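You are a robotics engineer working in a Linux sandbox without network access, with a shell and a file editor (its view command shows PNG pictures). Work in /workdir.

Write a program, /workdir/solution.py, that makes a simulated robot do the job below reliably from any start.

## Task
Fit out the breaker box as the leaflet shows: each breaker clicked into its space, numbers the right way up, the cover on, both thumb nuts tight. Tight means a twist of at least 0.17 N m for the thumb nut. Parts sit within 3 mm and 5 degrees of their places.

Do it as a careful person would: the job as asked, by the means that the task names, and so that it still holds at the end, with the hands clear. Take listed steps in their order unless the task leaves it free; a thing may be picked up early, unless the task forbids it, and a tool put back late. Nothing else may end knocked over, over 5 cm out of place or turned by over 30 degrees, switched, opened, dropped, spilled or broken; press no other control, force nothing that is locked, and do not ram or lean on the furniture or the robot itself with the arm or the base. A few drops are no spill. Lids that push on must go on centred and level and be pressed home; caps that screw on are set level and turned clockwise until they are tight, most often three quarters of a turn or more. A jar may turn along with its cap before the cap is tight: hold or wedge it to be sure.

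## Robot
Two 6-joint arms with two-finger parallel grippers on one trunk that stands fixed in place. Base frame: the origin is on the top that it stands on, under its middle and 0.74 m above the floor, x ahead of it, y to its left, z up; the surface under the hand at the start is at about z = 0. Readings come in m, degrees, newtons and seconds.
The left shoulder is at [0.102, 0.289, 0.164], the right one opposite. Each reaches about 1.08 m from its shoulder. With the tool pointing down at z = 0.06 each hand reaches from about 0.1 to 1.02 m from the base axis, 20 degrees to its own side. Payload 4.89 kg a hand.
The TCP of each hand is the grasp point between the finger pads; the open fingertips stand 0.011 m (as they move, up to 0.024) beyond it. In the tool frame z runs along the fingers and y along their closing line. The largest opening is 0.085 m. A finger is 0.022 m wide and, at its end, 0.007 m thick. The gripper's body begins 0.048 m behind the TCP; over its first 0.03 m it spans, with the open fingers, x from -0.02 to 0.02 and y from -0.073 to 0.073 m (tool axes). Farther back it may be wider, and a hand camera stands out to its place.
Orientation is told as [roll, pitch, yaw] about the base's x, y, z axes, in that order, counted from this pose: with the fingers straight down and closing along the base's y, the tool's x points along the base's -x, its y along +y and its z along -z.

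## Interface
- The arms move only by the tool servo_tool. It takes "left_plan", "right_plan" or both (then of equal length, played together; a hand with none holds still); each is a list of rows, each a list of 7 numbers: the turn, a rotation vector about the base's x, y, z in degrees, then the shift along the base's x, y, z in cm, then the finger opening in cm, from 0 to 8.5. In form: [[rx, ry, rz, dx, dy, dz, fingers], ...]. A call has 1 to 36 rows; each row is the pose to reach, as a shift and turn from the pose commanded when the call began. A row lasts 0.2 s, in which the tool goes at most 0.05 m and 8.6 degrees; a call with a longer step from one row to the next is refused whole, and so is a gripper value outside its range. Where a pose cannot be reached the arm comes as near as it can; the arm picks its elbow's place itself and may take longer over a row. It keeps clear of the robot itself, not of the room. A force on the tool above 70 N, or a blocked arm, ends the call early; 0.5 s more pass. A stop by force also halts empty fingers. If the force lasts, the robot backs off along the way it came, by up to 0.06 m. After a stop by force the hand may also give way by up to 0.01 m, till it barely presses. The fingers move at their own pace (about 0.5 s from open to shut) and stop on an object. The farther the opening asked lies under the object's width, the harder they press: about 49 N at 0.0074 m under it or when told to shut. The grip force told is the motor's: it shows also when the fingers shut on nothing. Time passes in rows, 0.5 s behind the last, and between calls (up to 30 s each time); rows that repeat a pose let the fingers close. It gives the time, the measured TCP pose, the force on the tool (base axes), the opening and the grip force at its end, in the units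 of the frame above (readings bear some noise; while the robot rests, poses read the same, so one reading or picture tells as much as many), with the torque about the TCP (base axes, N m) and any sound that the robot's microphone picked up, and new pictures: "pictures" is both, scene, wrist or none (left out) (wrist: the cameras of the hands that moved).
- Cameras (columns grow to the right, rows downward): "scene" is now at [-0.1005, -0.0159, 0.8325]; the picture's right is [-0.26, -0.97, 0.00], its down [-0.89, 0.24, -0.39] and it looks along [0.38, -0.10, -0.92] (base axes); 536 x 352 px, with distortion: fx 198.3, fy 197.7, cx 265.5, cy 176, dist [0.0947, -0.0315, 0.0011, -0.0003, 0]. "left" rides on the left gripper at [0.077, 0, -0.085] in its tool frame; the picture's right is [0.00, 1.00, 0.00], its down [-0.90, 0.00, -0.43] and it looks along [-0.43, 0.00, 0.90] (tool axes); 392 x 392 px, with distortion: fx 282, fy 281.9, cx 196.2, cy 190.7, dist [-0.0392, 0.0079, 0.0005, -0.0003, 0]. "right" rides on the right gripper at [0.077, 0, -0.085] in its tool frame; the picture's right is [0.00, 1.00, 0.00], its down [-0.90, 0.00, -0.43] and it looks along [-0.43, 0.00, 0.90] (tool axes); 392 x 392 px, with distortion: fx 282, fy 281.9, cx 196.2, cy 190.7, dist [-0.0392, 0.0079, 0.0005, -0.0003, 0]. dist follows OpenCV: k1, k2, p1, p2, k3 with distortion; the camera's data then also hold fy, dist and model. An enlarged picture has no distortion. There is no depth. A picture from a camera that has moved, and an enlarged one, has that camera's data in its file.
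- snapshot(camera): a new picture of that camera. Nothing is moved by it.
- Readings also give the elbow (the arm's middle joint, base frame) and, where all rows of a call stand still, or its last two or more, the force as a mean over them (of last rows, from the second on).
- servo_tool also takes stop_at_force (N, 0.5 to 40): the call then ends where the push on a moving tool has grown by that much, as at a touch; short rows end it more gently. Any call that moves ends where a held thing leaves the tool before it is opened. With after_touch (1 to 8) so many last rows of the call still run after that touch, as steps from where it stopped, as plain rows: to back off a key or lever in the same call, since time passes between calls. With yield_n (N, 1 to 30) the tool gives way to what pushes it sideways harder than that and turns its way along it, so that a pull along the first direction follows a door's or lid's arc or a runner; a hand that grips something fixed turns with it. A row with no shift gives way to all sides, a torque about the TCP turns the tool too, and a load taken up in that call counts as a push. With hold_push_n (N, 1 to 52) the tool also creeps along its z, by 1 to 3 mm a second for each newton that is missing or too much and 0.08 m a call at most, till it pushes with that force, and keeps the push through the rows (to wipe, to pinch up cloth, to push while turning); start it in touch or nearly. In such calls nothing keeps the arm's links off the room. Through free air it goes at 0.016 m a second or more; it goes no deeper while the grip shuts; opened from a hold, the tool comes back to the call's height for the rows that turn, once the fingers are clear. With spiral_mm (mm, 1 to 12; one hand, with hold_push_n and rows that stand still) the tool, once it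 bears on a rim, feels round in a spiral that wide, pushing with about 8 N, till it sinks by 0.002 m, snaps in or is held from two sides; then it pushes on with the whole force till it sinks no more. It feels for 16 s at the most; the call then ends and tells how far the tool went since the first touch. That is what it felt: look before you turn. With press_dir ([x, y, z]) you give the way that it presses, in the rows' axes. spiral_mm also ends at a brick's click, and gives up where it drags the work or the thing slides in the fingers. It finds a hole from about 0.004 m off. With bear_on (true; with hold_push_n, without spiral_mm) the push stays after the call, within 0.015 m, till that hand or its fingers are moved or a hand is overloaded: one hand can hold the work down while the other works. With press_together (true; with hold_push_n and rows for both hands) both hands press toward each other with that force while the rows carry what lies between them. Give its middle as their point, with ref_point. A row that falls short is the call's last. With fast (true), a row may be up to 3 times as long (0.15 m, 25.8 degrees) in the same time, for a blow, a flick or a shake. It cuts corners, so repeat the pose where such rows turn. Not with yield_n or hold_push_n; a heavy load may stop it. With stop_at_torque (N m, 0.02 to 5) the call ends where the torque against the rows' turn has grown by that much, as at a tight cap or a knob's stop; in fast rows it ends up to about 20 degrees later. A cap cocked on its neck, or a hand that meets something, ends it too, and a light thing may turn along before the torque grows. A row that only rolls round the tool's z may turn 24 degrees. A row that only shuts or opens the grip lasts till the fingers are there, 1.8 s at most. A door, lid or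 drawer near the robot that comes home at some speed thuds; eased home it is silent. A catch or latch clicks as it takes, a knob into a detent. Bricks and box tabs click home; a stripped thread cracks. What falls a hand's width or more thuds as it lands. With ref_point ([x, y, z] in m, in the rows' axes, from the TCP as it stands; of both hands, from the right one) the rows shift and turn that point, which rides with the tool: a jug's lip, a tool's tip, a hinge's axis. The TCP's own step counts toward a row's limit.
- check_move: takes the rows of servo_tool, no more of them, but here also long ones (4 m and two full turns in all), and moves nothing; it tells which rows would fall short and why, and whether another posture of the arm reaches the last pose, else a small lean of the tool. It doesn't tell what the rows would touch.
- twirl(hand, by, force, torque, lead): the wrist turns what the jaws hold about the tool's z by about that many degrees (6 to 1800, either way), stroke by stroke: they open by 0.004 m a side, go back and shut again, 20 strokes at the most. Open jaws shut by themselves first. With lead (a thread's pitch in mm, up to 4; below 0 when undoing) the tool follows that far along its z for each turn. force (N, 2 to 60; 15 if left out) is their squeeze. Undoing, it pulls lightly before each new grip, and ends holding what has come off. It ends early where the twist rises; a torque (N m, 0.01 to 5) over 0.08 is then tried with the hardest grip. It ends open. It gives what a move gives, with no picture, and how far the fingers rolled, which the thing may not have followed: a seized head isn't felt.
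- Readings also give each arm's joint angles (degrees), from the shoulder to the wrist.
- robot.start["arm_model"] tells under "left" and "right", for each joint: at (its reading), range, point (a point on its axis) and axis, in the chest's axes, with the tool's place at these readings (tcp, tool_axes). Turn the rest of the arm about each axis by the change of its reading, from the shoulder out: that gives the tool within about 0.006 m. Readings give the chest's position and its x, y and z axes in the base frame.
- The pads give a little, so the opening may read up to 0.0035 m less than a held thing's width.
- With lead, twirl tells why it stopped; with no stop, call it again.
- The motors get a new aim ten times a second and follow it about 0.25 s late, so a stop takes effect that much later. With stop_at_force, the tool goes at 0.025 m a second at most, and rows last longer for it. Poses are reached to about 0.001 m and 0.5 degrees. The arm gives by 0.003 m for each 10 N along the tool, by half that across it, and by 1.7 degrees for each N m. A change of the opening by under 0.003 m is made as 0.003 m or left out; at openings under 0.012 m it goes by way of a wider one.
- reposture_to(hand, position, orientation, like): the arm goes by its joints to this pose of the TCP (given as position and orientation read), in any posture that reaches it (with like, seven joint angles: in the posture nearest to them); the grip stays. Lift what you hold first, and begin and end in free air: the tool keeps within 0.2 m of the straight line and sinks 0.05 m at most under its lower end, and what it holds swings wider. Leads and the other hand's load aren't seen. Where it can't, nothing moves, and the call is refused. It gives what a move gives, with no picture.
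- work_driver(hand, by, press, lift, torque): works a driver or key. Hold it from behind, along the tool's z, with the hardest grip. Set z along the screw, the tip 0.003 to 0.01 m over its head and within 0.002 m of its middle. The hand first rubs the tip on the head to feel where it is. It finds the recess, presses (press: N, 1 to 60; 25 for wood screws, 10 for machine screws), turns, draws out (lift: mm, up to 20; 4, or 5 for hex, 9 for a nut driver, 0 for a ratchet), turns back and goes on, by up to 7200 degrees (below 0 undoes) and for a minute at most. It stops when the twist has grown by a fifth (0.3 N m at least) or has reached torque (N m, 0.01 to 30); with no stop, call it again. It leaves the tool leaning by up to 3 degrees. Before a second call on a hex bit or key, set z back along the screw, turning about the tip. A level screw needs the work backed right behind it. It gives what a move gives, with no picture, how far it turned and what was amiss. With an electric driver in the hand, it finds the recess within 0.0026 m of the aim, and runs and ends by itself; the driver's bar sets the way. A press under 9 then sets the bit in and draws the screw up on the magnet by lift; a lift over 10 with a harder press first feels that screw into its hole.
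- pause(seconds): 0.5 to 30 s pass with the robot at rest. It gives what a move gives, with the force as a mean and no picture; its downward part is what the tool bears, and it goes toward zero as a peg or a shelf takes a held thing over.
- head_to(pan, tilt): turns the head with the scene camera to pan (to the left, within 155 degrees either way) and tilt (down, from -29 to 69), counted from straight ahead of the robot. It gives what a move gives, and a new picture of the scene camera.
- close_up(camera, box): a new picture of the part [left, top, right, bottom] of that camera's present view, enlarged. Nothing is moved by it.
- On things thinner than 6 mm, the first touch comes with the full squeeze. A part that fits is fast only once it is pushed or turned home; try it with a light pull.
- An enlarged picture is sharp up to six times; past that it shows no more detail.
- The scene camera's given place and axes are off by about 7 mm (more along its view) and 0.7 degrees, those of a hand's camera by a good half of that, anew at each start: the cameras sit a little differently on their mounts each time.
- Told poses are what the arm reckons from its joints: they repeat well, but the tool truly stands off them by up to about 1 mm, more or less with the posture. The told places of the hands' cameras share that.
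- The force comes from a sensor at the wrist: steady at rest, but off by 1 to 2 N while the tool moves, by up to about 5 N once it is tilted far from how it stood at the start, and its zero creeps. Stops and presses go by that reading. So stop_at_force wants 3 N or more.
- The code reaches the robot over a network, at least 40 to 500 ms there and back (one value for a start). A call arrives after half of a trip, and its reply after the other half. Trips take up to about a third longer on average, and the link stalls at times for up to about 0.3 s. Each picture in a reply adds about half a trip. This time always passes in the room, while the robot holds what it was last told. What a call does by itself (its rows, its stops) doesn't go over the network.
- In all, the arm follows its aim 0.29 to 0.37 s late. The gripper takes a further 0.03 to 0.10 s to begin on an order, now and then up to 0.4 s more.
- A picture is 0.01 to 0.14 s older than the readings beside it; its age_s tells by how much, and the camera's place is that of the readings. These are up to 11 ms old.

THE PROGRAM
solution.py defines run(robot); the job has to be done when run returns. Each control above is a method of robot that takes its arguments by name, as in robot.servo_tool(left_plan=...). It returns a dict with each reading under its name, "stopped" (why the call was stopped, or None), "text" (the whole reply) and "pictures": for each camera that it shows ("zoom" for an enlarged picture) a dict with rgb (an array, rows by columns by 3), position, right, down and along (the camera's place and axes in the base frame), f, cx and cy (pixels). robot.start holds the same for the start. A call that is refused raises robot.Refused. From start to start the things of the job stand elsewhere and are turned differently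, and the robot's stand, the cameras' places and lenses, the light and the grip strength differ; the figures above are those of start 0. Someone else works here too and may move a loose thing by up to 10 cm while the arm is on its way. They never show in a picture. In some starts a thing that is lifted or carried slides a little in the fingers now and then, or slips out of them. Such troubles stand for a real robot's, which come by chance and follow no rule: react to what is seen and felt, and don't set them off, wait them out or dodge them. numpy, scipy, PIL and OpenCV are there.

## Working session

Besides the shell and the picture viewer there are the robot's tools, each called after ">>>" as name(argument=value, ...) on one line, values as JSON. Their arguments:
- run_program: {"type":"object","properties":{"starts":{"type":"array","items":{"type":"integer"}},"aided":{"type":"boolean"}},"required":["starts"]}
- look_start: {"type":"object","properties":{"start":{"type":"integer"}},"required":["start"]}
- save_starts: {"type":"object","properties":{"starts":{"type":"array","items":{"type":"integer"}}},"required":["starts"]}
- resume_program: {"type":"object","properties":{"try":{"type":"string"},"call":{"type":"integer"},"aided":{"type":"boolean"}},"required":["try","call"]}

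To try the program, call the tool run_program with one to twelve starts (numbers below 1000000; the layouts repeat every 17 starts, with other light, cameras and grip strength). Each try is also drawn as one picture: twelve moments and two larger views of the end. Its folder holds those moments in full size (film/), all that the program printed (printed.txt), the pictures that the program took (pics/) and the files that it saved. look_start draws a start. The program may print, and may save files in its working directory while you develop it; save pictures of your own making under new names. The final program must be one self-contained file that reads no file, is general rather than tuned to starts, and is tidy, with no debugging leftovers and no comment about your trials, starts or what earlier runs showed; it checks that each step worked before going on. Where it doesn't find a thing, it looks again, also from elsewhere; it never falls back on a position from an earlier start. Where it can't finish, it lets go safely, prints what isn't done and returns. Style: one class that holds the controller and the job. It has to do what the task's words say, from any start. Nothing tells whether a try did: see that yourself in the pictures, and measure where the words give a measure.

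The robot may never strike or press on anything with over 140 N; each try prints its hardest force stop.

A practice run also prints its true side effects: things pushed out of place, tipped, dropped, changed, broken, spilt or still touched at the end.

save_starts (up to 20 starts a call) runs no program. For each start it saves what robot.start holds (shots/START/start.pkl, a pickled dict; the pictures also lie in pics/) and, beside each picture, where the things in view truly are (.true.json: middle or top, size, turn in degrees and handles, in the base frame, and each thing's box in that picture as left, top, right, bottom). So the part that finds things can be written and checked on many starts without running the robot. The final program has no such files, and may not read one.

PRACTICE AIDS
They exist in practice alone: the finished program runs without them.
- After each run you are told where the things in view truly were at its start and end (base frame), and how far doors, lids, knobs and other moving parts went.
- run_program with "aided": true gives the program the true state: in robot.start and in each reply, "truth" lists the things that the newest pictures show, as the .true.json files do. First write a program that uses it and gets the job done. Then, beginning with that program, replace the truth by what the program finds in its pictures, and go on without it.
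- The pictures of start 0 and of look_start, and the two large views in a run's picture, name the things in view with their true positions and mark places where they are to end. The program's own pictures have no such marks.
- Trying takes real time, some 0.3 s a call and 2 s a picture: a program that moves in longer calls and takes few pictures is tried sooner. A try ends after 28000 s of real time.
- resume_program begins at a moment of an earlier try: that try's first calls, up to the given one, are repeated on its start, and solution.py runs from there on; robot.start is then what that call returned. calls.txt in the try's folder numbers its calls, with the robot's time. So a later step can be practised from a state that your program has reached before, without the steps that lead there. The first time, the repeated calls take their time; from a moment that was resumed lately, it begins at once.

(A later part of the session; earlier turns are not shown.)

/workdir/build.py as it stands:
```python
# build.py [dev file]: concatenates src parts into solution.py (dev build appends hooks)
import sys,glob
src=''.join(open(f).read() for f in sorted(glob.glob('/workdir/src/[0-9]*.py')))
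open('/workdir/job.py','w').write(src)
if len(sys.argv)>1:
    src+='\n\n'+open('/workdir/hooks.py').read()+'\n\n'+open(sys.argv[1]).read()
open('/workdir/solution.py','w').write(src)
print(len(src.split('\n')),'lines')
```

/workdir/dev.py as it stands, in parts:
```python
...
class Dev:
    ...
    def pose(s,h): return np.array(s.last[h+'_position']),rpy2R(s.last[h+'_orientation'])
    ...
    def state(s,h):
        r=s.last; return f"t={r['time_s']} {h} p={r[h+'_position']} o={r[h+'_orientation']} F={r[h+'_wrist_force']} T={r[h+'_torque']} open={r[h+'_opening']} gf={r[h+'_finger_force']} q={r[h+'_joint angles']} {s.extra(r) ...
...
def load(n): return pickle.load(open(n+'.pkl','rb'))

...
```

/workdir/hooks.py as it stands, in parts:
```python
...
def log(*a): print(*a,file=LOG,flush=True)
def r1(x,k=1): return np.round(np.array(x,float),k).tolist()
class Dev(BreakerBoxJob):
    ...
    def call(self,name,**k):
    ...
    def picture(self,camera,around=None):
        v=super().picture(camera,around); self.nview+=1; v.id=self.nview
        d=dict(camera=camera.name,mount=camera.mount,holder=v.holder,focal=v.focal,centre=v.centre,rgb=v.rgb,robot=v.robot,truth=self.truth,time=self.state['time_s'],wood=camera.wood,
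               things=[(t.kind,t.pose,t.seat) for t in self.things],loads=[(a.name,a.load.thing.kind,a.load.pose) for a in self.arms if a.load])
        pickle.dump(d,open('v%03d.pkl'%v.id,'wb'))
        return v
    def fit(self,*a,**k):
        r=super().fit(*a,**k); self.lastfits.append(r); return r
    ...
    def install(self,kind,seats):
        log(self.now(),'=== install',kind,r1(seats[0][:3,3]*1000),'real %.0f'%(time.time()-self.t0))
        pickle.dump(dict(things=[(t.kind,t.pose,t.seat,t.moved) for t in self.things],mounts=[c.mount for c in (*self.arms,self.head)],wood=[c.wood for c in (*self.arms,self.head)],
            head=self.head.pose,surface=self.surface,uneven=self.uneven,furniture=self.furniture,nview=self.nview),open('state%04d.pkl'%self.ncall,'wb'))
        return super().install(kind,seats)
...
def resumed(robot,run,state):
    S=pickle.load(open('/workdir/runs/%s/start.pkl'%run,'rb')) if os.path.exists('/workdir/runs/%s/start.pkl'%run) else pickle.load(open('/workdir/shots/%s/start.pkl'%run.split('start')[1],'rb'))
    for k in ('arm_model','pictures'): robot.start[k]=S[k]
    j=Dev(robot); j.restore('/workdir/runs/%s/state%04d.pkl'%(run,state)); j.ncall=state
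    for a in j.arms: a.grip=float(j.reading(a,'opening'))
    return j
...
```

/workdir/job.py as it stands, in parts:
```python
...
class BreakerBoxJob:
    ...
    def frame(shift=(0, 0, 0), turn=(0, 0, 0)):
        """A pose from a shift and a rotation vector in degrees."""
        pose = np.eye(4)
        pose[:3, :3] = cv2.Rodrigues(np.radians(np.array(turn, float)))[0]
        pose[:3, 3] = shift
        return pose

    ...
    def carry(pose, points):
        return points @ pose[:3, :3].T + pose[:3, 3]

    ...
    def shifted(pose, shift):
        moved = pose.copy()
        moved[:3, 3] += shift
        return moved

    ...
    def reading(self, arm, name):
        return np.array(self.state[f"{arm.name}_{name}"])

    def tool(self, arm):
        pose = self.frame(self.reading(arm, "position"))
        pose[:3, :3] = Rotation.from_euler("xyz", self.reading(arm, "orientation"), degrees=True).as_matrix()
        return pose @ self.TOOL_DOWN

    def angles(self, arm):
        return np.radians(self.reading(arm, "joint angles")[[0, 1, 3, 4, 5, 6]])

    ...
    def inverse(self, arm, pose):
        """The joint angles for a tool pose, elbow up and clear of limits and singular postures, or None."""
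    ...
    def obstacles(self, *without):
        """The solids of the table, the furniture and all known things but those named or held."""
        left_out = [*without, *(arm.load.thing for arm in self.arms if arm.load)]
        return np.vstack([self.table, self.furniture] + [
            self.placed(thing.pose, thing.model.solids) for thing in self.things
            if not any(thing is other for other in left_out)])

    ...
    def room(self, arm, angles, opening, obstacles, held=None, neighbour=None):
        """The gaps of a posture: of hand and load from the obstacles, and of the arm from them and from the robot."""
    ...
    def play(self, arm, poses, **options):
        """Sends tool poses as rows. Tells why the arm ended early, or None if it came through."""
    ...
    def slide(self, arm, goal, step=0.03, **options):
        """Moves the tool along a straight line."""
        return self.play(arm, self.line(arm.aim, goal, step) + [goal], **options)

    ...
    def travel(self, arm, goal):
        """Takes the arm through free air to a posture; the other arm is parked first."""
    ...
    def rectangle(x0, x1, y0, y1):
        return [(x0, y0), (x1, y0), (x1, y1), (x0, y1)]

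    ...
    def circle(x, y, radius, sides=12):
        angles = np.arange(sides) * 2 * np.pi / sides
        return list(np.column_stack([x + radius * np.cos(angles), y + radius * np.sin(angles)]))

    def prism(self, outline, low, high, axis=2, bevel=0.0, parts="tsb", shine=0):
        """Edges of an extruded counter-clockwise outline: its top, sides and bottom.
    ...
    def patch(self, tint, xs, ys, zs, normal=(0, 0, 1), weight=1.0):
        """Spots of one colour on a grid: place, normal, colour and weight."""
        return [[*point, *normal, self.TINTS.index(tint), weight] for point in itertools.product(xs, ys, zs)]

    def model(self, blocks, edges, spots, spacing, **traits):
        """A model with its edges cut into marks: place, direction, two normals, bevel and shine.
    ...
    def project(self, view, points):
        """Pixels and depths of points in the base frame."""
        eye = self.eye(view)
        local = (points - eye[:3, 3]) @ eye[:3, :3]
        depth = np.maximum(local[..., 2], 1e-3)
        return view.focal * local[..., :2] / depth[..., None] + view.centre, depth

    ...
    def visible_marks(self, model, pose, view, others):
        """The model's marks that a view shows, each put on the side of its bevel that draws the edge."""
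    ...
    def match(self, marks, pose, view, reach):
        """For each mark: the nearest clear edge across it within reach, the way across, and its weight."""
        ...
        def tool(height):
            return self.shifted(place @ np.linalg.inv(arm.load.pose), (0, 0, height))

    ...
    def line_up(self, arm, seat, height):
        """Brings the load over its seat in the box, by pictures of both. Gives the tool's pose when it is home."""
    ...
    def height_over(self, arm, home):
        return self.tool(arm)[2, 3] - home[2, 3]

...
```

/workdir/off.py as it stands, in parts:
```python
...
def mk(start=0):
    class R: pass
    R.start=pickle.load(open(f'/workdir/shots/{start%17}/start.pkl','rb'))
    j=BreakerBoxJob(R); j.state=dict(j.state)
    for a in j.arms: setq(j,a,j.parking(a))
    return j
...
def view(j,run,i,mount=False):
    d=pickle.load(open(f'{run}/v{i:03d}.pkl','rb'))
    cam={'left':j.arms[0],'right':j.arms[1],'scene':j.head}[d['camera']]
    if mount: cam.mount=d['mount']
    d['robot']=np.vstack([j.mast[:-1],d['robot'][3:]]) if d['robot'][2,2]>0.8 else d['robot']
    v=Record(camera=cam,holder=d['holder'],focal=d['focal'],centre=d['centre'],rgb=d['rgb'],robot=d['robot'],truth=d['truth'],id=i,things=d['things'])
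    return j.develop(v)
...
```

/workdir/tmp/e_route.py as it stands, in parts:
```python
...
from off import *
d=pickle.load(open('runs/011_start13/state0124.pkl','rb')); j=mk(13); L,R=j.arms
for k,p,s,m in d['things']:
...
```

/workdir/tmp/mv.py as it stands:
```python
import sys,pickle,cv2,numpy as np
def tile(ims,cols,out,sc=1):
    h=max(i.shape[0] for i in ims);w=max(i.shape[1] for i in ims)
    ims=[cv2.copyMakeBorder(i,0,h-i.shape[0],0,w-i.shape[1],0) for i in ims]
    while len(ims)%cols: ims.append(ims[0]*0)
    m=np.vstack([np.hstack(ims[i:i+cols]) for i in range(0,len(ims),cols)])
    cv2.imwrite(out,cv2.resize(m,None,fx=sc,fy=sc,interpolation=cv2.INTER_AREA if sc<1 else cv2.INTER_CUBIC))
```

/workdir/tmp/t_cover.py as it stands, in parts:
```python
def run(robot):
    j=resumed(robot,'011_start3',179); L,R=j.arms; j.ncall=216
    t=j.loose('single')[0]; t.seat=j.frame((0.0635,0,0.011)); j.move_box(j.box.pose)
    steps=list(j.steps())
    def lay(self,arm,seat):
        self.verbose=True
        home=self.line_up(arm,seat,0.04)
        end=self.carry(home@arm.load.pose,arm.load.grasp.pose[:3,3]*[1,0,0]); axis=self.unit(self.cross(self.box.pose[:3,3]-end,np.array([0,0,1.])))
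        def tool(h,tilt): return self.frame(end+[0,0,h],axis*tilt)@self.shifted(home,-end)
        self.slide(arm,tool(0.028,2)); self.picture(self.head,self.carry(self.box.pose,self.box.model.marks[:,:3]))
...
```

>>> resume_program(try="012_start3", call=247)

```text
start 3: the program ran to its end; ended at 665 s after 30 calls; force stops 0; side effects: none; picture: runs/013_start3/film.png
truly, at the start (base frame, m): breaker box middle [0.264, -0.023, 0.034], turned 144.0 degrees; slotted steel cover middle [0.331, -0.344, 0.036], turned -101.0 degrees; ground-fault breaker middle [0.24, 0.171, 0.044], turned -84.0 degrees; single breaker middle [0.331, 0.348, 0.044], turned -84.0 degrees; ground-fault breaker middle [0.337, 0.291, 0.044], turned -84.0 degrees; single breaker middle [0.384, 0.172, 0.021], turned -74.0 degrees; single breaker middle [0.233, 0.232, 0.044], turned -84.0 degrees; ground-fault breaker middle [0.344, 0.234, 0.044], turned -84.0 degrees; thumb nut middle [0.211, -0.225, 0.017], turned 149.0 degrees; thumb nut middle [0.199, -0.342, 0.017], turned -32.0 degrees; leaflet middle [0.56, -0.05, 0.133], turned -90.0 degrees; cover board middle [0.302, -0.338, 0.012], turned -101.0 degrees; breaker board middle [0.286, 0.257, 0.005], turned -84.0 degrees; work light cord middle [0.819, -0.436, 0.052]
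truly, at the end (base frame, m): breaker box middle [0.263, -0.023, 0.034], turned 143.0 degrees; slotted steel cover middle [0.264, -0.024, 0.07], turned 144.0 degrees; ground-fault breaker middle [0.192, 0.03, 0.046], turned 143.0 degrees; single breaker middle [0.233, 0.0, 0.046], turned 143.0 degrees; double breaker middle [0.284, -0.038, 0.046], turned 143.0 degrees; ground-fault breaker middle [0.253, -0.015, 0.046], turned 143.0 degrees; single breaker middle [0.212, 0.015, 0.046], turned 143.0 degrees; single breaker middle [0.314, -0.061, 0.046], turned 143.0 degrees; thumb nut middle [0.211, -0.225, 0.017], turned 149.0 degrees; thumb nut middle [0.223, -0.077, 0.067], turned -34.0 degrees; cover board middle [0.302, -0.338, 0.012], turned -101.0 degrees; leaflet middle [0.56, -0.05, 0.133], turned -90.0 degrees; breaker board middle [0.286, 0.257, 0.005], turned -84.0 degrees
```

```bash
cd /workdir && cat runs/013_start3/log.txt | cut -c1-600; tail -32 runs/013_start3/calls.txt
```

```text
[247 458s] === install nut [0.0, 68.0, 58.0] real 171
[247 458s] plan NONE ['nut@[198.0, -343.0, 8.0] tilt 0', 'nut@[213.0, -227.0, 10.0] tilt 0']
   refit nut@[200.0, -342.0, 16.0] tilt 0 True 1.00/120 1.00/120 v [1, 2] moved 8.3
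   refit nut@[213.0, -227.0, 10.0] tilt 0 None 1.00/16 v [1, 2] moved 0.0
[251 468s] plan left nut@[200.0, -342.0, 16.0] tilt 0 w25 lean 0 SEAT cpu 0.1
   refit nut@[199.0, -342.0, 16.0] tilt 0 True 0.99/120 0.97/120 v [3, 4] moved 1.1
   refit nut@[211.0, -224.0, 8.0] tilt 0 True 0.70/59 0.69/60 v [3, 4] moved 4.1
[257 489s] plan left nut@[199.0, -342.0, 16.0] tilt 0 w25 lean 0 SEAT cpu 0.1
   hover 1.00/60 v 5
   load v6 0.79/56 change [-1.6, 0.2, -0.3] [0.0, -0.4, 0.0] vs ideal [-1.3, 0.2, 0.1] [0.0, -0.4, 0.0] open 24.9
      * [264 501s] servo_tool left p [1.3, 67.9, 117.4] F [-0.4, -0.2, -0.2] T [0.03, 0.05, -0.02] open 24.9 []
   load v7 0.77/56 change [0.1, 0.1, 0.1] [0.0, 0.2, -0.0] vs ideal [-1.2, 0.2, 0.2] [0.0, -0.2, 0.0] open 24.9
   box v7 0.83/587 change [1.5, 0.5, 0.0] -0.21
      * [266 502s] servo_tool left p [1.6, 68.2, 103.3] F [-0.2, -0.2, -0.0] T [0.02, 0.03, -0.01] open 24.9 []
      * [268 504s] servo_tool left p [1.5, 68.1, 91.9] F [-0.5, -0.2, 0.7] T [-0.02, 0.02, -0.02] open 24.9 ["stopped in row 8 (left hand): the force on the tool changed by as much as was asked; the commanded pose now lies on the row's line, as far along as the tool got"]
height 0.004663016392466232 [ 57.1  13.3 114.9 128.   90.    5.8]
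      * [270 554s] twirl left p [0.8, 68.2, 89.0] F [-0.4, -0.2, -0.1] T [0.03, 0.05, 0.0] open 37.5 ['fingers rolled: 720.0', 'strokes: 6']
an force: [0.56, 0.02, 0.1]
left_torque: [0.03, 0.05, 0.0]
left_opening: 0.0375
left_finger_force: 0.1
left_joint angles: [56.9, 13.7, 0.0, 114.6, 127.6, 89.6, 6.1]
left_elbow: [0.1091, 0.332, 0.577]
right_position: [-0.1533, -0.6664, 0.2671]
right_orientation: [-0.1, -0.1, -154.8]
right_wrist_force: [-0.2, -0.3, 0.5]
right_mean force: [-0.39, -0.3, 0.58]
right_torque: [0.06, 0.0, -0.01]
right_opening: 0.0848
right_finger_force: 0.0
right_joint angles: [-155.1, -27.1, 0.0, 122.0, 95.0, 90.1, -0.2]
right_elbow: [0.238, -0.3449, 0.5419]
chest position: [0.0, 0.0, 0.1641]
chest axes: [[1.0, 0.0, 0.0], [0.0, 1.0, 0.0], [0.0, 0.0, 1.0]]
head pan, tilt: [0.0, 66.0]
fingers rolled: 720.0
strokes: 6
{'stopped': None, 'time_s': 554.1, 'head pan, tilt': [0.0, 66.0], 'fingers rolled': 720.0, 'strokes': 6, 'pictures': {}}
height 0.0017630163924662323 [ 56.9  13.7 114.6 127.6  89.6   6.1]
      * [272 604s] twirl left p [0.2, 68.2, 86.9] F [-0.2, -0.2, 0.3] T [0.02, 0.05, -0.01] open 37.5 ['fingers rolled: 720.0', 'strokes: 6']
rce: [0.24, 0.22, 0.27]
left_torque: [0.02, 0.05, -0.01]
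left_opening: 0.0375
left_finger_force: 0.0
left_joint angles: [56.7, 14.2, 0.0, 114.2, 127.0, 89.2, 5.5]
left_elbow: [0.1109, 0.3289, 0.576]
right_position: [-0.1533, -0.6664, 0.2671]
right_orientation: [-0.1, -0.1, -154.8]
right_wrist_force: [-0.4, -0.2, 0.8]
right_mean force: [-0.41, -0.24, 0.78]
right_torque: [0.06, -0.04, 0.0]
right_opening: 0.0848
right_finger_force: 0.1
right_joint angles: [-155.1, -27.1, 0.0, 122.0, 95.0, 90.1, -0.2]
right_elbow: [0.238, -0.3449, 0.5419]
chest position: [0.0, 0.0, 0.1641]
chest axes: [[1.0, 0.0, 0.0], [0.0, 1.0, 0.0], [0.0, 0.0, 1.0]]
head pan, tilt: [0.0, 66.0]
fingers rolled: 720.0
strokes: 6
{'stopped': None, 'time_s': 603.6, 'head pan, tilt': [0.0, 66.0], 'fingers rolled': 720.0, 'strokes': 6, 'pictures': {}}
height -0.00033698360753375844 [ 56.7  14.2 114.2 127.   89.2   5.5]
      * [274 662s] twirl left p [1.4, 68.1, 84.4] F [-0.4, -0.5, 0.3] T [0.0, 0.08, -0.01] open 37.2 ['fingers rolled: 700.0', 'strokes: 7', 'stopped: the twist at the wrist rose to the torque asked for']
opening: 0.0372
left_finger_force: 0.0
left_joint angles: [56.9, 14.4, 0.0, 114.4, 127.3, 89.5, 8.5]
left_elbow: [0.112, 0.3279, 0.576]
right_position: [-0.1533, -0.6664, 0.2671]
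right_orientation: [-0.1, -0.1, -154.8]
right_wrist_force: [-0.5, -0.3, 1.0]
right_mean force: [-0.45, -0.35, 0.88]
right_torque: [0.06, -0.06, -0.01]
right_opening: 0.0848
right_finger_force: 0.2
right_joint angles: [-155.1, -27.1, 0.0, 122.0, 95.0, 90.1, -0.2]
right_elbow: [0.238, -0.3449, 0.5419]
chest position: [0.0, 0.0, 0.1641]
chest axes: [[1.0, 0.0, 0.0], [0.0, 1.0, 0.0], [0.0, 0.0, 1.0]]
head pan, tilt: [0.0, 66.0]
fingers rolled: 700.0
strokes: 7
stopped: the twist at the wrist rose to the torque asked for
{'stopped': 'the twist at the wrist rose to the torque asked for', 'time_s': 661.9, 'head pan, tilt': [0.0, 66.0], 'fingers rolled': 700.0, 'strokes': 7, 'pictures': {}}
height -0.0028369836075337607 [ 56.9  14.4 114.4 127.3  89.5   8.5]
246 458.0 s servo_tool
247 458.1 s close_up
248 464.2 s servo_tool
249 464.2 s close_up
250 467.5 s servo_tool
251 467.5 s close_up
252 472.8 s servo_tool
253 485.5 s servo_tool
254 487.3 s servo_tool
255 487.4 s close_up
256 489.3 s servo_tool
257 489.4 s close_up
258 491.6 s servo_tool
259 491.7 s close_up
260 495.0 s servo_tool
261 496.4 s servo_tool
262 498.3 s servo_tool
263 498.3 s close_up
264 500.8 s servo_tool
265 500.9 s close_up
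266 502.0 s servo_tool
267 502.1 s close_up
268 504.4 s servo_tool
269 504.4 s close_up
270 554.1 s twirl
271 554.2 s close_up
272 603.6 s twirl
273 603.7 s close_up
274 661.9 s twirl
275 662.0 s close_up
276 663.4 s servo_tool
277 665.1 s servo_tool
```

```bash
cd /workdir && python - <<'E'
import sys; sys.path.insert(0,'/workdir')
from off import *
j=mk(3)
ims=[view(j,'/workdir/runs/013_start3',i,True).rgb[:,:,::-1] for i in (3,5,6,7,9,12)]
cv2.imwrite('/workdir/tmp/a.png',np.vstack([np.hstack(ims[:3]),np.hstack(ims[3:])]))
E
cat > tmp/t_nut.py <<'E'
def run(robot):
    j=resumed(robot,'012_start3',247); L,R=j.arms
    steps=list(j.steps())
    try:
        def screw(self,arm,seat):
            home=self.line_up(arm,seat,0.03)
            B=self.box.pose[:3,:3]
            self.slide(arm,self.shifted(home,(0,0,0.016)))
            for x,y in [(0,0),(1,0),(2,0),(3,0),(4,0),(-1,0),(-2,0),(-3,0),(-4,0),(0,1),(0,2),(0,3),(0,-1),(0,-2),(0,-3)]:
                aim=self.shifted(home,B@(x,y,0)/1000)
                self.slide(arm,self.shifted(aim,(0,0,0.012)))
                self.slide(arm,self.shifted(aim,(0,0,-0.002)),step=0.002,stop_at_force=4)
                log(x,y,'height %.1f'%(1000*self.height_over(arm,home)),r1((self.tool(arm)[:3,3]-home[:3,3])@B*1000),r1(self.reading(arm,'wrist_force')@B),self.heard)
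                self.slide(arm,self.shifted(arm.aim,(0,0,0.006)))
            self.verbose=True
            for x,y in [(3,0),(0,-3),(0,0)]:
                aim=self.shifted(home,B@(x,y,0)/1000)
                self.slide(arm,self.shifted(aim,(0,0,0.010)))
                self.play(arm,[arm.aim]*3,hold_push_n=6,spiral_mm=4); arm.aim=self.tool(arm)
                log(x,y,'height %.1f'%(1000*self.height_over(arm,home)),r1((self.tool(arm)[:3,3]-home[:3,3])@B*1000),self.state['text'].split('tilt')[-1])
                if x or y: self.slide(arm,self.shifted(arm.aim,(0,0,0.008)))
            self.picture(arm)
            def tw(by,tq):
                r=self.call('twirl',hand=arm.name,by=by,force=15,torque=tq,lead=1.0); log(tq,r['text'].split('tilt')[-1])
                log('height',self.height_over(arm,home)); return r['stopped']
            if not tw(1800,0.22): tw(1800,0.22)
            tw(90,0.22)
            for tq in (0.25,0.3,0.4,0.5,0.7,1.0): tw(90,tq)
            arm.aim=self.tool(arm); self.verbose=False
        Dev.screw_nut=screw
        j.install(*steps[8][1:])
    except Exception: log(traceback.format_exc())
E
python build.py tmp/t_nut.py
```

```text
1515 lines
```

View /workdir/tmp/a.png

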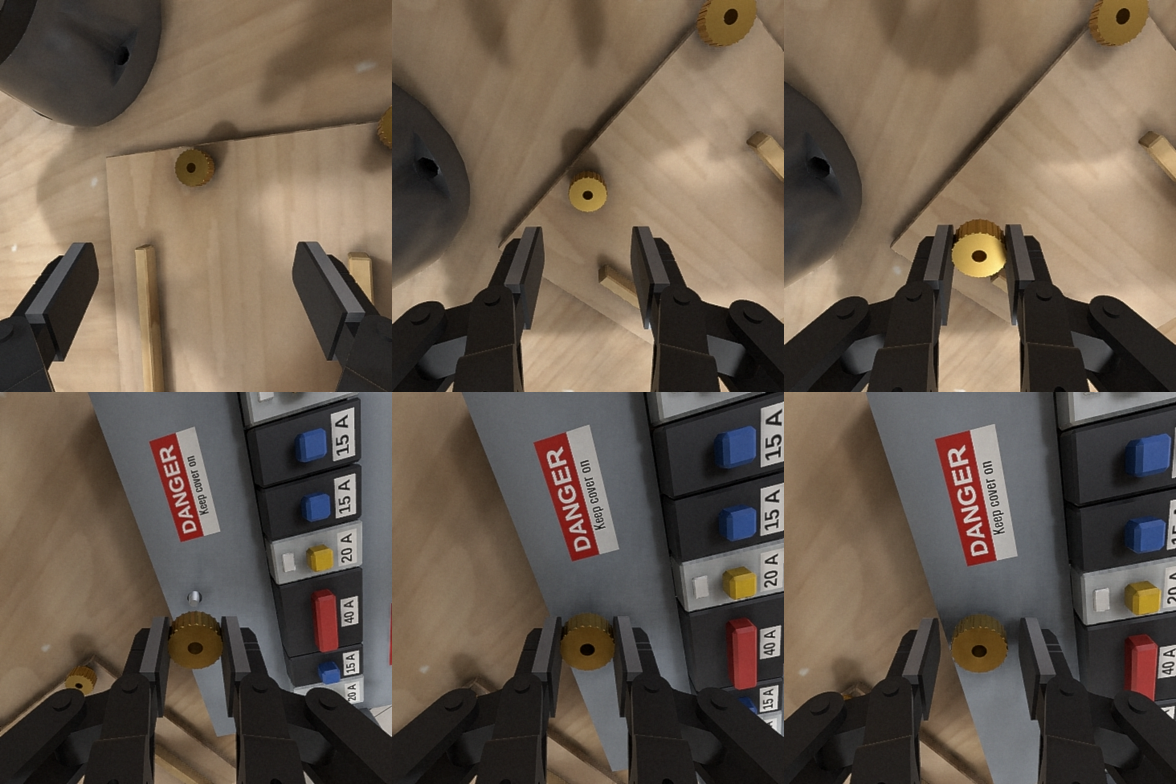

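>>> resume_program(try="012_start3", call=247)

```text
start 3: the program ran to its end; ended at 844 s after 84 calls; force stops 0; side effects: none; picture: runs/014_start3/film.png
truly, at the start (base frame, m): breaker box middle [0.264, -0.023, 0.034], turned 144.0 degrees; slotted steel cover middle [0.331, -0.344, 0.036], turned -101.0 degrees; ground-fault breaker middle [0.24, 0.171, 0.044], turned -84.0 degrees; single breaker middle [0.331, 0.348, 0.044], turned -84.0 degrees; ground-fault breaker middle [0.337, 0.291, 0.044], turned -84.0 degrees; single breaker middle [0.384, 0.172, 0.021], turned -74.0 degrees; single breaker middle [0.233, 0.232, 0.044], turned -84.0 degrees; ground-fault breaker middle [0.344, 0.234, 0.044], turned -84.0 degrees; thumb nut middle [0.211, -0.225, 0.017], turned 149.0 degrees; thumb nut middle [0.199, -0.342, 0.017], turned -32.0 degrees; leaflet middle [0.56, -0.05, 0.133], turned -90.0 degrees; cover board middle [0.302, -0.338, 0.012], turned -101.0 degrees; breaker board middle [0.286, 0.257, 0.005], turned -84.0 degrees; work light cord middle [0.819, -0.436, 0.052]
truly, at the end (base frame, m): breaker box middle [0.262, -0.02, 0.034], turned 142.0 degrees; slotted steel cover middle [0.262, -0.02, 0.07], turned 143.0 degrees; ground-fault breaker middle [0.192, 0.034, 0.046], turned 142.0 degrees; single breaker middle [0.232, 0.003, 0.046], turned 142.0 degrees; double breaker middle [0.282, -0.036, 0.046], turned 142.0 degrees; ground-fault breaker middle [0.252, -0.013, 0.046], turned 142.0 degrees; single breaker middle [0.212, 0.019, 0.046], turned 142.0 degrees; single breaker middle [0.312, -0.059, 0.046], turned 142.0 degrees; ground-fault breaker middle [0.332, -0.075, 0.046], turned 142.0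 degrees; thumb nut middle [0.211, -0.225, 0.017], turned 149.0 degrees; thumb nut middle [0.22, -0.074, 0.067], turned -101.0 degrees; cover board middle [0.302, -0.338, 0.012], turned -101.0 degrees; leaflet middle [0.56, -0.05, 0.133], turned -90.0 degrees; breaker board middle [0.286, 0.257, 0.005], turned -84.0 degrees
```

```bash
cd /workdir && cat runs/014_start3/log.txt | cut -c1-400 | grep -v "^$" | tail -75
```

```text
-3 0 height 7.5 [-3.0, 0.3, 7.5] [-0.4, -0.3, 0.5] 
      * [292 535s] servo_tool left p [226.3, -78.8, 96.2] F [0.6, 0.1, 0.6] T [0.02, 0.06, -0.01] open 24.4 ["stopped in row 5 (left hand): the force on the tool changed by as much as was asked; the commanded pose now lies on the row's line, as far along as the tool got"]
-4 0 height 7.7 [-3.6, -0.4, 7.7] [-0.4, -0.4, 0.6] 
      * [295 539s] servo_tool left p [223.4, -78.1, 95.9] F [0.4, -0.1, 0.9] T [0.02, 0.06, -0.01] open 24.4 ["stopped in row 4 (left hand): the force on the tool changed by as much as was asked; the commanded pose now lies on the row's line, as far along as the tool got"]
0 1 height 7.4 [-0.8, 0.7, 7.4] [-0.4, -0.2, 0.9] 
      * [298 543s] servo_tool left p [221.0, -78.5, 96.0] F [0.5, 0.0, 0.6] T [0.0, 0.06, 0.0] open 24.4 ["stopped in row 5 (left hand): the force on the tool changed by as much as was asked; the commanded pose now lies on the row's line, as far along as the tool got"]
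0 2 height 7.5 [0.9, 2.5, 7.5] [-0.4, -0.3, 0.6] 
      * [301 546s] servo_tool left p [222.3, -79.6, 96.0] F [0.6, -0.1, 1.0] T [0.02, 0.09, 0.0] open 24.4 ["stopped in row 5 (left hand): the force on the tool changed by as much as was asked; the commanded pose now lies on the row's line, as far along as the tool got"]
0 3 height 7.5 [-0.8, 2.6, 7.5] [-0.5, -0.3, 1.0] 
      * [304 550s] servo_tool left p [223.6, -76.2, 95.9] F [0.7, -0.4, 0.7] T [0.07, 0.05, -0.01] open 24.4 ["stopped in row 5 (left hand): the force on the tool changed by as much as was asked; the commanded pose now lies on the row's line, as far along as the tool got"]
0 -1 height 7.4 [0.1, -0.9, 7.4] [-0.8, -0.1, 0.7] 
      * [307 554s] servo_tool left p [224.3, -75.3, 95.9] F [0.6, -0.2, 0.4] T [0.02, 0.07, -0.01] open 24.4 ["stopped in row 5 (left hand): the force on the tool changed by as much as was asked; the commanded pose now lies on the row's line, as far along as the tool got"]
0 -2 height 7.4 [0.1, -2.0, 7.4] [-0.6, -0.2, 0.4] 
      * [310 557s] servo_tool left p [225.2, -74.6, 96.1] F [0.6, 0.2, 0.9] T [-0.01, 0.05, 0.0] open 24.4 ["stopped in row 5 (left hand): the force on the tool changed by as much as was asked; the commanded pose now lies on the row's line, as far along as the tool got"]
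0 -3 height 7.6 [-0.2, -3.1, 7.6] [-0.4, -0.5, 0.9] 
      * [312 559s] servo_tool left p [3.9, 66.8, 97.2] F [-0.5, -0.4, -0.1] T [0.02, 0.09, -0.01] open 24.4 []
      * [313 577s] servo_tool left p [5.2, 66.7, 92.0] F [-4.3, -1.4, 4.5] T [0.02, 0.01, 0.0] open 24.1 ['the left tool went since the first touch: [-0.0004, 0.0004, -0.0003]']
3 0 height 5.0 [4.3, -0.1, 5.0] : [0.0, 66.0]
      * [314 578s] servo_tool left p [6.8, 67.1, 98.0] F [-0.3, -0.2, -0.2] T [0.01, 0.05, -0.01] open 24.1 []
      * [315 579s] servo_tool left p [2.7, 63.9, 94.4] F [-0.1, -0.3, 0.0] T [-0.02, 0.04, 0.01] open 24.1 []
      * [316 585s] servo_tool left p [4.4, 66.0, 92.3] F [0.0, 0.1, 0.8] T [-0.04, 0.03, 0.0] open 24.1 ['the left tool went since the first touch: [-0.0026, -0.0005, -0.0022]', 'stopped in row 3 (left hand): it sank and bears again, or is held from two sides; the commanded pose is now the measured one']
0 -3 height 5.3 [3.4, -0.8, 5.3] : [0.0, 66.0]
stopped in row 3 (left hand): it sank and bears again, or is held from two sides; the commanded pose is now the measured one
      * [317 586s] servo_tool left p [4.5, 66.0, 100.4] F [-0.5, -0.7, -0.6] T [-0.03, 0.11, -0.03] open 24.1 []
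      * [318 588s] servo_tool left p [1.5, 66.5, 96.7] F [0.0, -0.7, -0.1] T [-0.05, 0.06, -0.01] open 24.1 []
      * [319 596s] servo_tool left p [4.9, 66.1, 92.1] F [-0.2, -0.1, 0.4] T [-0.04, 0.05, -0.01] open 24.1 ['the left tool went since the first touch: [-0.0025, 0.0024, -0.0026]', 'stopped in row 3 (left hand): it sank and bears again, or is held from two sides; the commanded pose is now the measured one']
0 0 height 5.1 [4.0, -0.7, 5.1] : [0.0, 66.0]
stopped in row 3 (left hand): it sank and bears again, or is held from two sides; the commanded pose is now the measured one
      * [321 658s] twirl left p [4.4, 66.8, 89.9] F [-0.2, -0.1, -0.0] T [0.01, 0.01, 0.01] open 36.4 ['fingers rolled: 1010.0', 'strokes: 7']
0.22 : [0.0, 66.0]
fingers rolled: 1010.0
strokes: 7
height 0.002895128311530701
      * [322 718s] twirl left p [4.5, 67.0, 87.8] F [-0.4, -0.5, 0.3] T [-0.02, 0.09, 0.0] open 37.2 ['fingers rolled: 900.0', 'strokes: 6']
0.22 : [0.0, 66.0]
fingers rolled: 900.0
strokes: 6
height 0.0007951283115307101
      * [323 738s] twirl left p [4.9, 67.0, 87.4] F [-0.2, -0.7, 0.1] T [-0.04, 0.08, 0.0] open 36.4 ['fingers rolled: 90.0', 'strokes: 2']
0.22 : [0.0, 66.0]
fingers rolled: 90.0
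strokes: 2
height 0.0003951283115307125
      * [324 752s] twirl left p [4.7, 67.1, 87.1] F [0.1, -0.4, -0.1] T [-0.03, 0.03, 0.01] open 37.2 ['fingers rolled: 90.0', 'strokes: 2']
0.25 : [0.0, 66.0]
fingers rolled: 90.0
strokes: 2
height 9.512831153070389e-05
      * [325 779s] twirl left p [5.0, 67.0, 87.0] F [-0.5, -0.5, -0.2] T [0.01, 0.09, 0.01] open 36.4 ['fingers rolled: 61.0', 'strokes: 3', 'stopped: the twist at the wrist rose to the torque asked for']
0.3 : [0.0, 66.0]
fingers rolled: 61.0
strokes: 3
stopped: the twist at the wrist rose to the torque asked for
height -4.871688469298974e-06
      * [326 790s] twirl left p [4.9, 66.8, 87.0] F [-0.3, -0.4, -0.0] T [-0.01, 0.07, 0.0] open 36.4 ['fingers rolled: 0.0', 'strokes: 2', 'stopped: the twist at the wrist rose to the torque asked for']
0.4 : [0.0, 66.0]
fingers rolled: 0.0
strokes: 2
stopped: the twist at the wrist rose to the torque asked for
height -4.871688469298974e-06
      * [327 806s] twirl left p [5.3, 66.2, 86.9] F [-0.3, -0.3, 0.1] T [0.0, 0.06, 0.01] open 37.2 ['fingers rolled: 90.0', 'strokes: 2']
0.5 : [0.0, 66.0]
fingers rolled: 90.0
strokes: 2
height -0.00010487168846928796
      * [328 827s] twirl left p [5.2, 66.7, 86.9] F [-0.4, -0.4, -0.3] T [0.01, 0.09, 0.0] open 36.4 ['fingers rolled: 90.0', 'strokes: 2']
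0.7 : [0.0, 66.0]
fingers rolled: 90.0
strokes: 2
height -0.00010487168846928796
      * [329 841s] twirl left p [4.8, 66.6, 86.6] F [-0.4, -0.6, 0.1] T [-0.01, 0.1, 0.0] open 36.4 ['fingers rolled: 90.0', 'strokes: 2']
1.0 : [0.0, 66.0]
fingers rolled: 90.0
strokes: 2
height -0.00040487168846929655
```

```bash
cd /workdir && grep -E "^-?[0-9] -?[0-9] height|load v|box v" runs/014_start3/log.txt | cut -c1-200; grep -c heard runs/014_start3/log.txt; grep -n "crack" runs/014_start3/log.txt; head -14 runs/014_start3/log.txt | cut -c1-200
```

```text
   load v6 0.80/56 change [-1.3, 0.2, -0.2] [0.0, -0.2, 0.0] vs ideal [-1.4, 0.2, -0.1] [0.0, -0.2, 0.0] open 24.9
   load v7 0.79/54 change [0.0, 0.1, 0.1] [0.0, 0.5, 0.0] vs ideal [-1.4, 0.3, 0.0] [0.0, 0.2, 0.0] open 24.9
   box v7 0.74/455 change [1.2, 0.8, -0.0] -0.15
0 0 height 4.7 [0.4, 0.2, 4.7] [-0.3, -0.3, 0.5] 
1 0 height 4.8 [1.0, -0.3, 4.8] [0.1, -0.3, 0.1] 
2 0 height 4.9 [2.1, 0.1, 4.9] [-0.7, -0.2, -2.3] 
3 0 height 5.4 [3.1, -0.5, 5.4] [-0.5, -0.4, 0.1] 
4 0 height 5.2 [3.8, -0.1, 5.2] [-0.3, -0.6, 0.6] 
-1 0 height 7.8 [-1.5, 0.4, 7.8] [-0.6, 0.0, 0.4] 
-2 0 height 7.7 [-1.4, 0.1, 7.7] [-0.5, -0.3, 0.5] 
-3 0 height 7.5 [-3.0, 0.3, 7.5] [-0.4, -0.3, 0.5] 
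-4 0 height 7.7 [-3.6, -0.4, 7.7] [-0.4, -0.4, 0.6] 
0 1 height 7.4 [-0.8, 0.7, 7.4] [-0.4, -0.2, 0.9] 
0 2 height 7.5 [0.9, 2.5, 7.5] [-0.4, -0.3, 0.6] 
0 3 height 7.5 [-0.8, 2.6, 7.5] [-0.5, -0.3, 1.0] 
0 -1 height 7.4 [0.1, -0.9, 7.4] [-0.8, -0.1, 0.7] 
0 -2 height 7.4 [0.1, -2.0, 7.4] [-0.6, -0.2, 0.4] 
0 -3 height 7.6 [-0.2, -3.1, 7.6] [-0.4, -0.5, 0.9] 
3 0 height 5.0 [4.3, -0.1, 5.0] : [0.0, 66.0]
0 -3 height 5.3 [3.4, -0.8, 5.3] : [0.0, 66.0]
0 0 height 5.1 [4.0, -0.7, 5.1] : [0.0, 66.0]
0
[247 458s] === install nut [0.0, 68.0, 58.0] real 1
[247 458s] plan NONE ['nut@[198.0, -343.0, 8.0] tilt 0', 'nut@[213.0, -227.0, 10.0] tilt 0']
   refit nut@[200.0, -342.0, 17.0] tilt 0 True 0.98/120 0.98/120 v [1, 2] moved 8.9
   refit nut@[213.0, -227.0, 10.0] tilt 0 None 1.00/15 v [1, 2] moved 0.0
[251 468s] plan left nut@[200.0, -342.0, 17.0] tilt 0 w25 lean 0 SEAT cpu 0.1
   refit nut@[199.0, -342.0, 17.0] tilt 0 True 0.93/120 0.93/120 v [3, 4] moved 1.1
   refit nut@[211.0, -224.0, 8.0] tilt 0 True 0.60/69 0.63/65 v [3, 4] moved 3.7
[257 490s] plan left nut@[199.0, -342.0, 17.0] tilt 0 w25 lean 0 SEAT cpu 0.1
   hover 1.00/60 v 5
   load v6 0.80/56 change [-1.3, 0.2, -0.2] [0.0, -0.2, 0.0] vs ideal [-1.4, 0.2, -0.1] [0.0, -0.2, 0.0] open 24.9
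   load v7 0.79/54 change [0.0, 0.1, 0.1] [0.0, 0.5, 0.0] vs ideal [-1.4, 0.3, 0.0] [0.0, 0.2, 0.0] open 24.9
   box v7 0.74/455 change [1.2, 0.8, -0.0] -0.15
      * [268 506s] servo_tool left p [222.7, -76.9, 93.2] F [0.4, 0.1, 0.5] T [-0.01, 0.07, -0.03] open 24.9 ["stopped in row 6 (left hand): the force on the tool changed by as much as was asked; the 
0 0 height 4.7 [0.4, 0.2, 4.7] [-0.3, -0.3, 0.5] 
```

```bash
cd /workdir && cat > tmp/t_nut.py <<'E'
def run(robot):
    j=resumed(robot,'012_start3',247); L,R=j.arms
    steps=list(j.steps())
    class Done(Exception): pass
    try:
        def screw(self,arm,seat):
            n=0
            for lean in (90,120,140):
                best=None
                for yaw,spin,x,y in itertools.product(range(0,360,30),(0,180),(0.2,0.3),(-0.1,0,0.1,0.2)):
                    T=self.frame((x,y,0.42),(0,0,yaw))@self.frame(turn=(0,lean,0))@self.TOOL_DOWN@self.frame(turn=(0,0,spin))
                    q=self.inverse(arm,T)
                    if q is None or T[2,0]>0: continue
                    if min(self.room(arm,q,0.025,self.obstacles()))<0.03: continue
                    c=np.linalg.norm(q-self.angles(arm))
                    if best is None or c<best[0]: best=(c,q)
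                if best:
                    self.travel(arm,best[1]); p=self.carry(self.tool(arm)@arm.load.pose,arm.load.thing.model.middle)
                    v=self.picture(self.head,p+np.array([[0.02,0.02,0],[-0.02,-0.02,0]])); log('lean',lean,v.id)
            raise Done
        Dev.screw_nut=screw
        j.install(*steps[8][1:])
    except Exception: log(traceback.format_exc())
E
python build.py tmp/t_nut.py
```

```text
1506 lines
```

>>> resume_program(try="012_start3", call=247)

```text
start 3: the program ran to its end; ended at 524 s after 23 calls; force stops 0; side effects: sub nut1 is still touched; picture: runs/015_start3/film.png
truly, at the start (base frame, m): breaker box middle [0.264, -0.023, 0.034], turned 144.0 degrees; slotted steel cover middle [0.331, -0.344, 0.036], turned -101.0 degrees; ground-fault breaker middle [0.24, 0.171, 0.044], turned -84.0 degrees; single breaker middle [0.331, 0.348, 0.044], turned -84.0 degrees; ground-fault breaker middle [0.337, 0.291, 0.044], turned -84.0 degrees; single breaker middle [0.384, 0.172, 0.021], turned -74.0 degrees; single breaker middle [0.233, 0.232, 0.044], turned -84.0 degrees; ground-fault breaker middle [0.344, 0.234, 0.044], turned -84.0 degrees; thumb nut middle [0.211, -0.225, 0.017], turned 149.0 degrees; thumb nut middle [0.199, -0.342, 0.017], turned -32.0 degrees; leaflet middle [0.56, -0.05, 0.133], turned -90.0 degrees; cover board middle [0.302, -0.338, 0.012], turned -101.0 degrees; breaker board middle [0.286, 0.257, 0.005], turned -84.0 degrees; work light cord middle [0.819, -0.436, 0.052]
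truly, at the end (base frame, m): breaker box middle [0.264, -0.023, 0.034], turned 144.0 degrees; slotted steel cover middle [0.264, -0.024, 0.07], turned 144.0 degrees; ground-fault breaker middle [0.192, 0.029, 0.046], turned 144.0 degrees; single breaker middle [0.233, -0.001, 0.046], turned 143.0 degrees; double breaker middle [0.284, -0.038, 0.046], turned 144.0 degrees; ground-fault breaker middle [0.253, -0.016, 0.046], turned 143.0 degrees; single breaker middle [0.213, 0.014, 0.046], turned 144.0 degrees; single breaker middle [0.315, -0.061, 0.046], turned 144.0 degrees; ground-fault breaker middle [0.335, -0.076, 0.046], turned 144.0 degrees; thumb nut middle [0.211, -0.225, 0.017], turned 149.0 degrees; thumb nut middle [0.194, 0.089, 0.435], turned 25.0 degrees
```

```bash
cd /workdir && grep lean runs/015_start3/log.txt | tail -3; python - <<'E'
import pickle,glob,cv2,numpy as np
fs=sorted(glob.glob('/workdir/runs/015_start3/v*.pkl'))[-3:]
ims=[pickle.load(open(f,'rb'))['rgb'][:,:,::-1] for f in fs]
cv2.imwrite('/workdir/tmp/a.png',np.hstack([i[:,90:450] for i in ims]))
E
```

```text
lean 90 7
lean 120 8
lean 140 9
```

View /workdir/tmp/a.png

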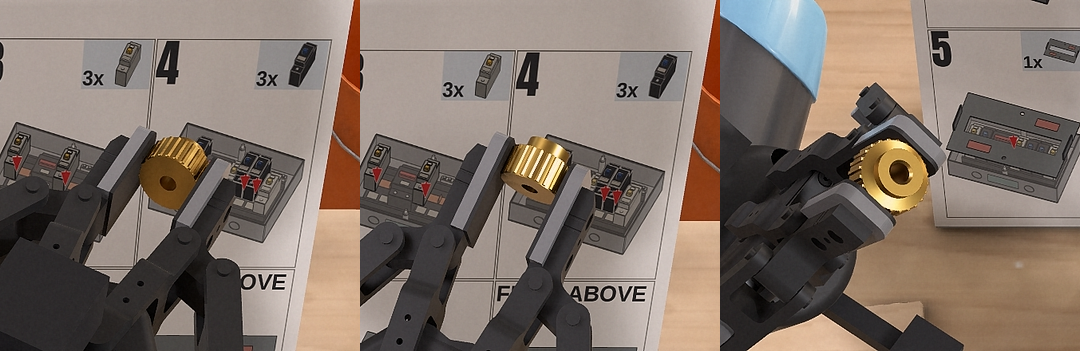

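```bash
cd /workdir && cat > tmp/e_nut.py <<'E'
import sys; sys.path.insert(0,'/workdir')
from off import *
j=mk(3)
def model(zk,rc,rh,R=12.5,bev=0.5):
    edges=(j.prism(j.circle(0,0,R,24),zk,16,bevel=bev,parts='tb')+j.prism(j.circle(0,0,rh),16,16,parts='t',shine=-1)+j.prism(j.circle(0,0,rc,16),0,zk,parts='b')+j.prism(j.circle(0,0,rc,16),zk,zk,parts='b'))
    m=j.model([(-10,10,-10,10,zk,16),(-6,6,-6,6,0,zk)],edges,j.patch('dark',[0],[0],[16]),3); return m
sets=[('013_start3',(1,2),(0.199,-0.342,0.009)),('013_start3',(3,4,5),(0.199,-0.342,0.009)),('014_start3',(3,4,5),(0.199,-0.342,0.009)),('013_start3',(12,),(0.223,-0.077,0.059))]
V=[([view(j,'/workdir/runs/'+r,i,True) for i in ids],p) for r,ids,p in sets]
for r,ids,p in sets: pass
for zk,rh,R in [(0,3.2,12.55),(3,3,12.5),(4,3,12.5),(5,3,12.5),(6,3,12.5),(7,3,12.5),(5,2.6,12.5),(5,3.4,12.5),(5,3,12.1),(5,3,12.9)]:
    m=model(zk or 0.01,7.5,rh,R); out=[]
    for (r,ids,_),(vs,p) in zip(sets,V):
        view(j,'/workdir/runs/'+r,ids[0],True)
        T,s,n=j.fit(m,j.frame(p),vs,(4,4,4 if len(vs)>1 else .3,.1,.1,.1),(3,2,1.5,1,1,0.8))
        err=[]
        for v in vs:
            mk_=j.visible_marks(m,T,v,j.table); f,a,w,sp=j.match(mk_,T,v,0.0015); e=((j.project(v,j.carry(T,mk_[:,:3]))[0]-f)*a).sum(1); err+=list(abs(e))
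        out.append('%s %.2f/%d e%.2f'%(np.round((T[:3,3]-p)*1000,1),s,n,np.mean(np.minimum(err,1.5))))
    print(zk,rh,R,' | '.join(out))
E
python tmp/e_nut.py
```

```text
0 3.2 12.55 [ 0.5  0.1 -0.7] 0.85/158 e0.52 | [-0.2  0.4 -0.3] 0.78/226 e0.65 | [-0.1  0.4 -0.2] 0.71/228 e0.67 | [-0.6 -0.5 -0.2] 0.81/78 e0.74
3 3 12.5 [ 0.5 -0.  -0.7] 0.78/158 e0.54 | [-0.1  0.2 -0.1] 0.80/225 e0.65 | [-0.1  0.2  0.2] 0.75/226 e0.68 | [-0.4 -0.9 -0.3] 0.73/78 e0.85
4 3 12.5 [ 0.5 -0.1 -0.7] 0.85/160 e0.49 | [-0.1  0.2  0. ] 0.85/227 e0.60 | [-0.1  0.1  0.2] 0.82/226 e0.63 | [-0.3 -1.  -0.3] 0.94/78 e0.75
5 3 12.5 [ 0.5 -0.1 -0.6] 0.98/164 e0.36 | [-0.1  0.3  0. ] 0.92/227 e0.53 | [-0.1  0.2  0.3] 0.89/227 e0.56 | [-0.4 -0.9 -0.3] 0.91/80 e0.61
6 3 12.5 [ 0.5  0.  -0.7] 0.98/164 e0.29 | [-0.2  0.5  0.1] 0.96/227 e0.47 | [-0.1  0.2  0.2] 0.92/227 e0.50 | [-0.7 -0.5 -0.2] 0.94/80 e0.55
7 3 12.5 [ 0.6  0.1 -0.8] 0.92/166 e0.39 | [-0.2  0.5  0. ] 0.96/231 e0.47 | [-0.1  0.3  0. ] 0.92/231 e0.48 | [-0.9 -0.2  0. ] 0.91/82 e0.66
5 2.6 12.5 [ 0.5 -0.1 -0.6] 0.98/164 e0.37 | [-0.1  0.2 -0.1] 0.89/227 e0.58 | [-0.1  0.1  0.1] 0.85/227 e0.60 | [-0.3 -0.9 -0.3] 0.93/80 e0.73
5 3.4 12.5 [ 0.4 -0.1 -0.7] 0.97/164 e0.43 | [-0.1  0.2 -0.1] 0.91/227 e0.56 | [-0.1  0.1  0.1] 0.88/227 e0.58 | [-0.3 -0.9 -0.3] 0.94/80 e0.61
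5 3 12.1 [ 0.7  0.2 -0.4] 0.96/157 e0.33 | [-0.3  0.6  0.5] 0.93/223 e0.40 | [-0.3  0.4  0.7] 0.94/222 e0.42 | [-0.6 -0.4  0.1] 0.92/78 e0.37
5 3 12.9 [ 0.4 -0.4 -0.8] 0.82/166 e0.70 | [ 0.1 -0.1 -0.9] 0.65/228 e0.80 | [ 0.2 -0.4 -1. ] 0.62/230 e0.83 | [-0.2 -1.3 -0.1] 0.64/80 e0.84
```

```bash
cd /workdir && cat > tmp/e_rim.py <<'E'
import sys; sys.path.insert(0,'/workdir')
from off import *
def model(j,rim,plate,inner=3):
    edges=(j.prism(j.rectangle(-125,125,-85,85),0,rim)+j.prism(j.rectangle(-125+inner,125-inner,-85+inner,85-inner)[::-1],3,rim,parts="t"))
    for _,x in j.SPACES: edges+=j.prism(j.rectangle(x-10,x+10,-26,-10),plate,plate,parts="t",shine=1)
    m=j.model([(0,1,0,1,0,1)],edges,j.patch('dark',[0],[0],[16]),5); m.solids=j.models['box'].solids; return m
for run,s in (('011_start3',3),('011_start13',13)):
  j=mk(s); d=pickle.load(open(sorted(glob.glob(f'/workdir/runs/{run}/state*.pkl'))[0],'rb')); box=[p for k,p,_,_ in d['things'] if k=='box'][0]
  vs=[view(j,'/workdir/runs/'+run,i) for i in range(1,14)]
  for arm in j.arms:
    V=[v for v in vs if v.camera is arm][:5]
    for rim,plate in [(55,11),(56,11),(57,11),(58,11),(57,10),(57,12),(57,13),(56,12)]:
        arm.mount=j.CAMERA_MOUNT.copy(); m=model(j,rim,plate)
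        T,sup,n=j.fit(m,box,V,(15,15,3,.3,.3,3),(5,4,3,2,1.5,1.5,1.2),camera=arm)
        err=[]
        for v in V:
            mk_=j.visible_marks(m,T,v,j.table); f,a,w,sp=j.match(mk_,T,v,0.0015); e=((j.project(v,j.carry(T,mk_[:,:3]))[0]-f)*a).sum(1); err+=list(abs(e))
        print(run,arm.name,rim,plate,np.round(T[:3,3]*1000,1),'%.3f e%.3f'%(sup,np.mean(np.minimum(err,1.5))),np.round((arm.mount-j.CAMERA_MOUNT)[:3,3]*1000,1))
E
python tmp/e_rim.py
```

```text
011_start3 left 55 11 [263.3 -22.9   1.5] 0.936 e0.370 [-0.3  1.3  2.7]
011_start3 left 56 11 [263.4 -22.9   0.7] 0.937 e0.376 [-0.3  1.2  2.5]
011_start3 left 57 11 [263.4 -22.9  -0.1] 0.916 e0.398 [-0.3  1.3  2.4]
011_start3 left 58 11 [263.4 -22.9  -1. ] 0.866 e0.454 [-0.4  1.2  2.2]
011_start3 left 57 10 [263.4 -22.9  -0.4] 0.909 e0.376 [-0.3  1.3  2.5]
011_start3 left 57 12 [263.4 -22.9  -0.3] 0.937 e0.374 [-0.3  1.2  2.5]
011_start3 left 57 13 [263.3 -22.9  -0.5] 0.936 e0.373 [-0.3  1.2  2.6]
011_start3 left 56 12 [263.3 -22.9   0.5] 0.933 e0.374 [-0.2  1.2  2.7]
011_start3 right 55 11 [264.  -23.2   0.9] 0.878 e0.433 [ 2.3  0.8 -1.5]
011_start3 right 56 11 [264.  -23.2   0.2] 0.872 e0.445 [ 2.1  0.7 -1.8]
011_start3 right 57 11 [264.  -23.2  -0.6] 0.846 e0.471 [ 1.9  0.7 -2.1]
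011_start3 right 58 11 [264.  -23.2  -1.4] 0.820 e0.516 [ 1.9  0.7 -2.2]
011_start3 right 57 10 [264.  -23.3  -1. ] 0.829 e0.453 [ 2.1  0.8 -1.7]
011_start3 right 57 12 [264.  -23.2  -0.8] 0.872 e0.445 [ 2.1  0.7 -1.8]
011_start3 right 57 13 [264.  -23.2  -1.1] 0.875 e0.438 [ 2.3  0.7 -1.6]
011_start3 right 56 12 [264.  -23.2  -0.1] 0.873 e0.436 [ 2.2  0.8 -1.6]
011_start13 left 55 11 [312.5  44.6   6.1] 0.567 e0.748 [ 7.3 -4.5 -6.1]
011_start13 left 56 11 [312.4  44.7   5.3] 0.547 e0.772 [ 7.6 -5.1 -5.8]
011_start13 left 57 11 [312.3  44.8   4.4] 0.527 e0.791 [ 8.4 -5.4 -5.1]
011_start13 left 58 11 [312.4  44.7   3.9] 0.518 e0.833 [ 8.9 -4.2 -4.4]
011_start13 left 57 10 [312.6  44.4   3.3] 0.584 e0.719 [ 6.9 -4.7 -5.3]
011_start13 left 57 12 [312.4  44.7   4.3] 0.547 e0.778 [ 7.7 -5.2 -5.8]
011_start13 left 57 13 [312.6  44.5   4.1] 0.582 e0.743 [ 7.  -4.1 -6.3]
011_start13 left 56 12 [312.5  44.6   5.1] 0.574 e0.747 [ 7.1 -4.3 -6.2]
011_start13 right 55 11 [311.9  42.6   2.1] 0.529 e0.763 [ 2.4 -0.5  0.5]
011_start13 right 56 11 [312.6  42.5   2.1] 0.584 e0.756 [3.4 0.1 1.7]
011_start13 right 57 11 [312.8  42.4   0.9] 0.601 e0.727 [ 3.3 -0.1  2.6]
011_start13 right 58 11 [312.9  42.3   0. ] 0.630 e0.704 [2.7 0.  2.3]
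011_start13 right 57 10 [312.8  42.4   1.1] 0.619 e0.647 [3.3 0.4 2.3]
011_start13 right 57 12 [312.7  42.6   0.9] 0.584 e0.750 [ 3.8 -0.2  2.6]
011_start13 right 57 13 [312.4  42.7   1. ] 0.553 e0.777 [ 4.5 -0.   2.5]
011_start13 right 56 12 [312.   42.6   1.9] 0.528 e0.771 [3.2 0.4 0.7]
```

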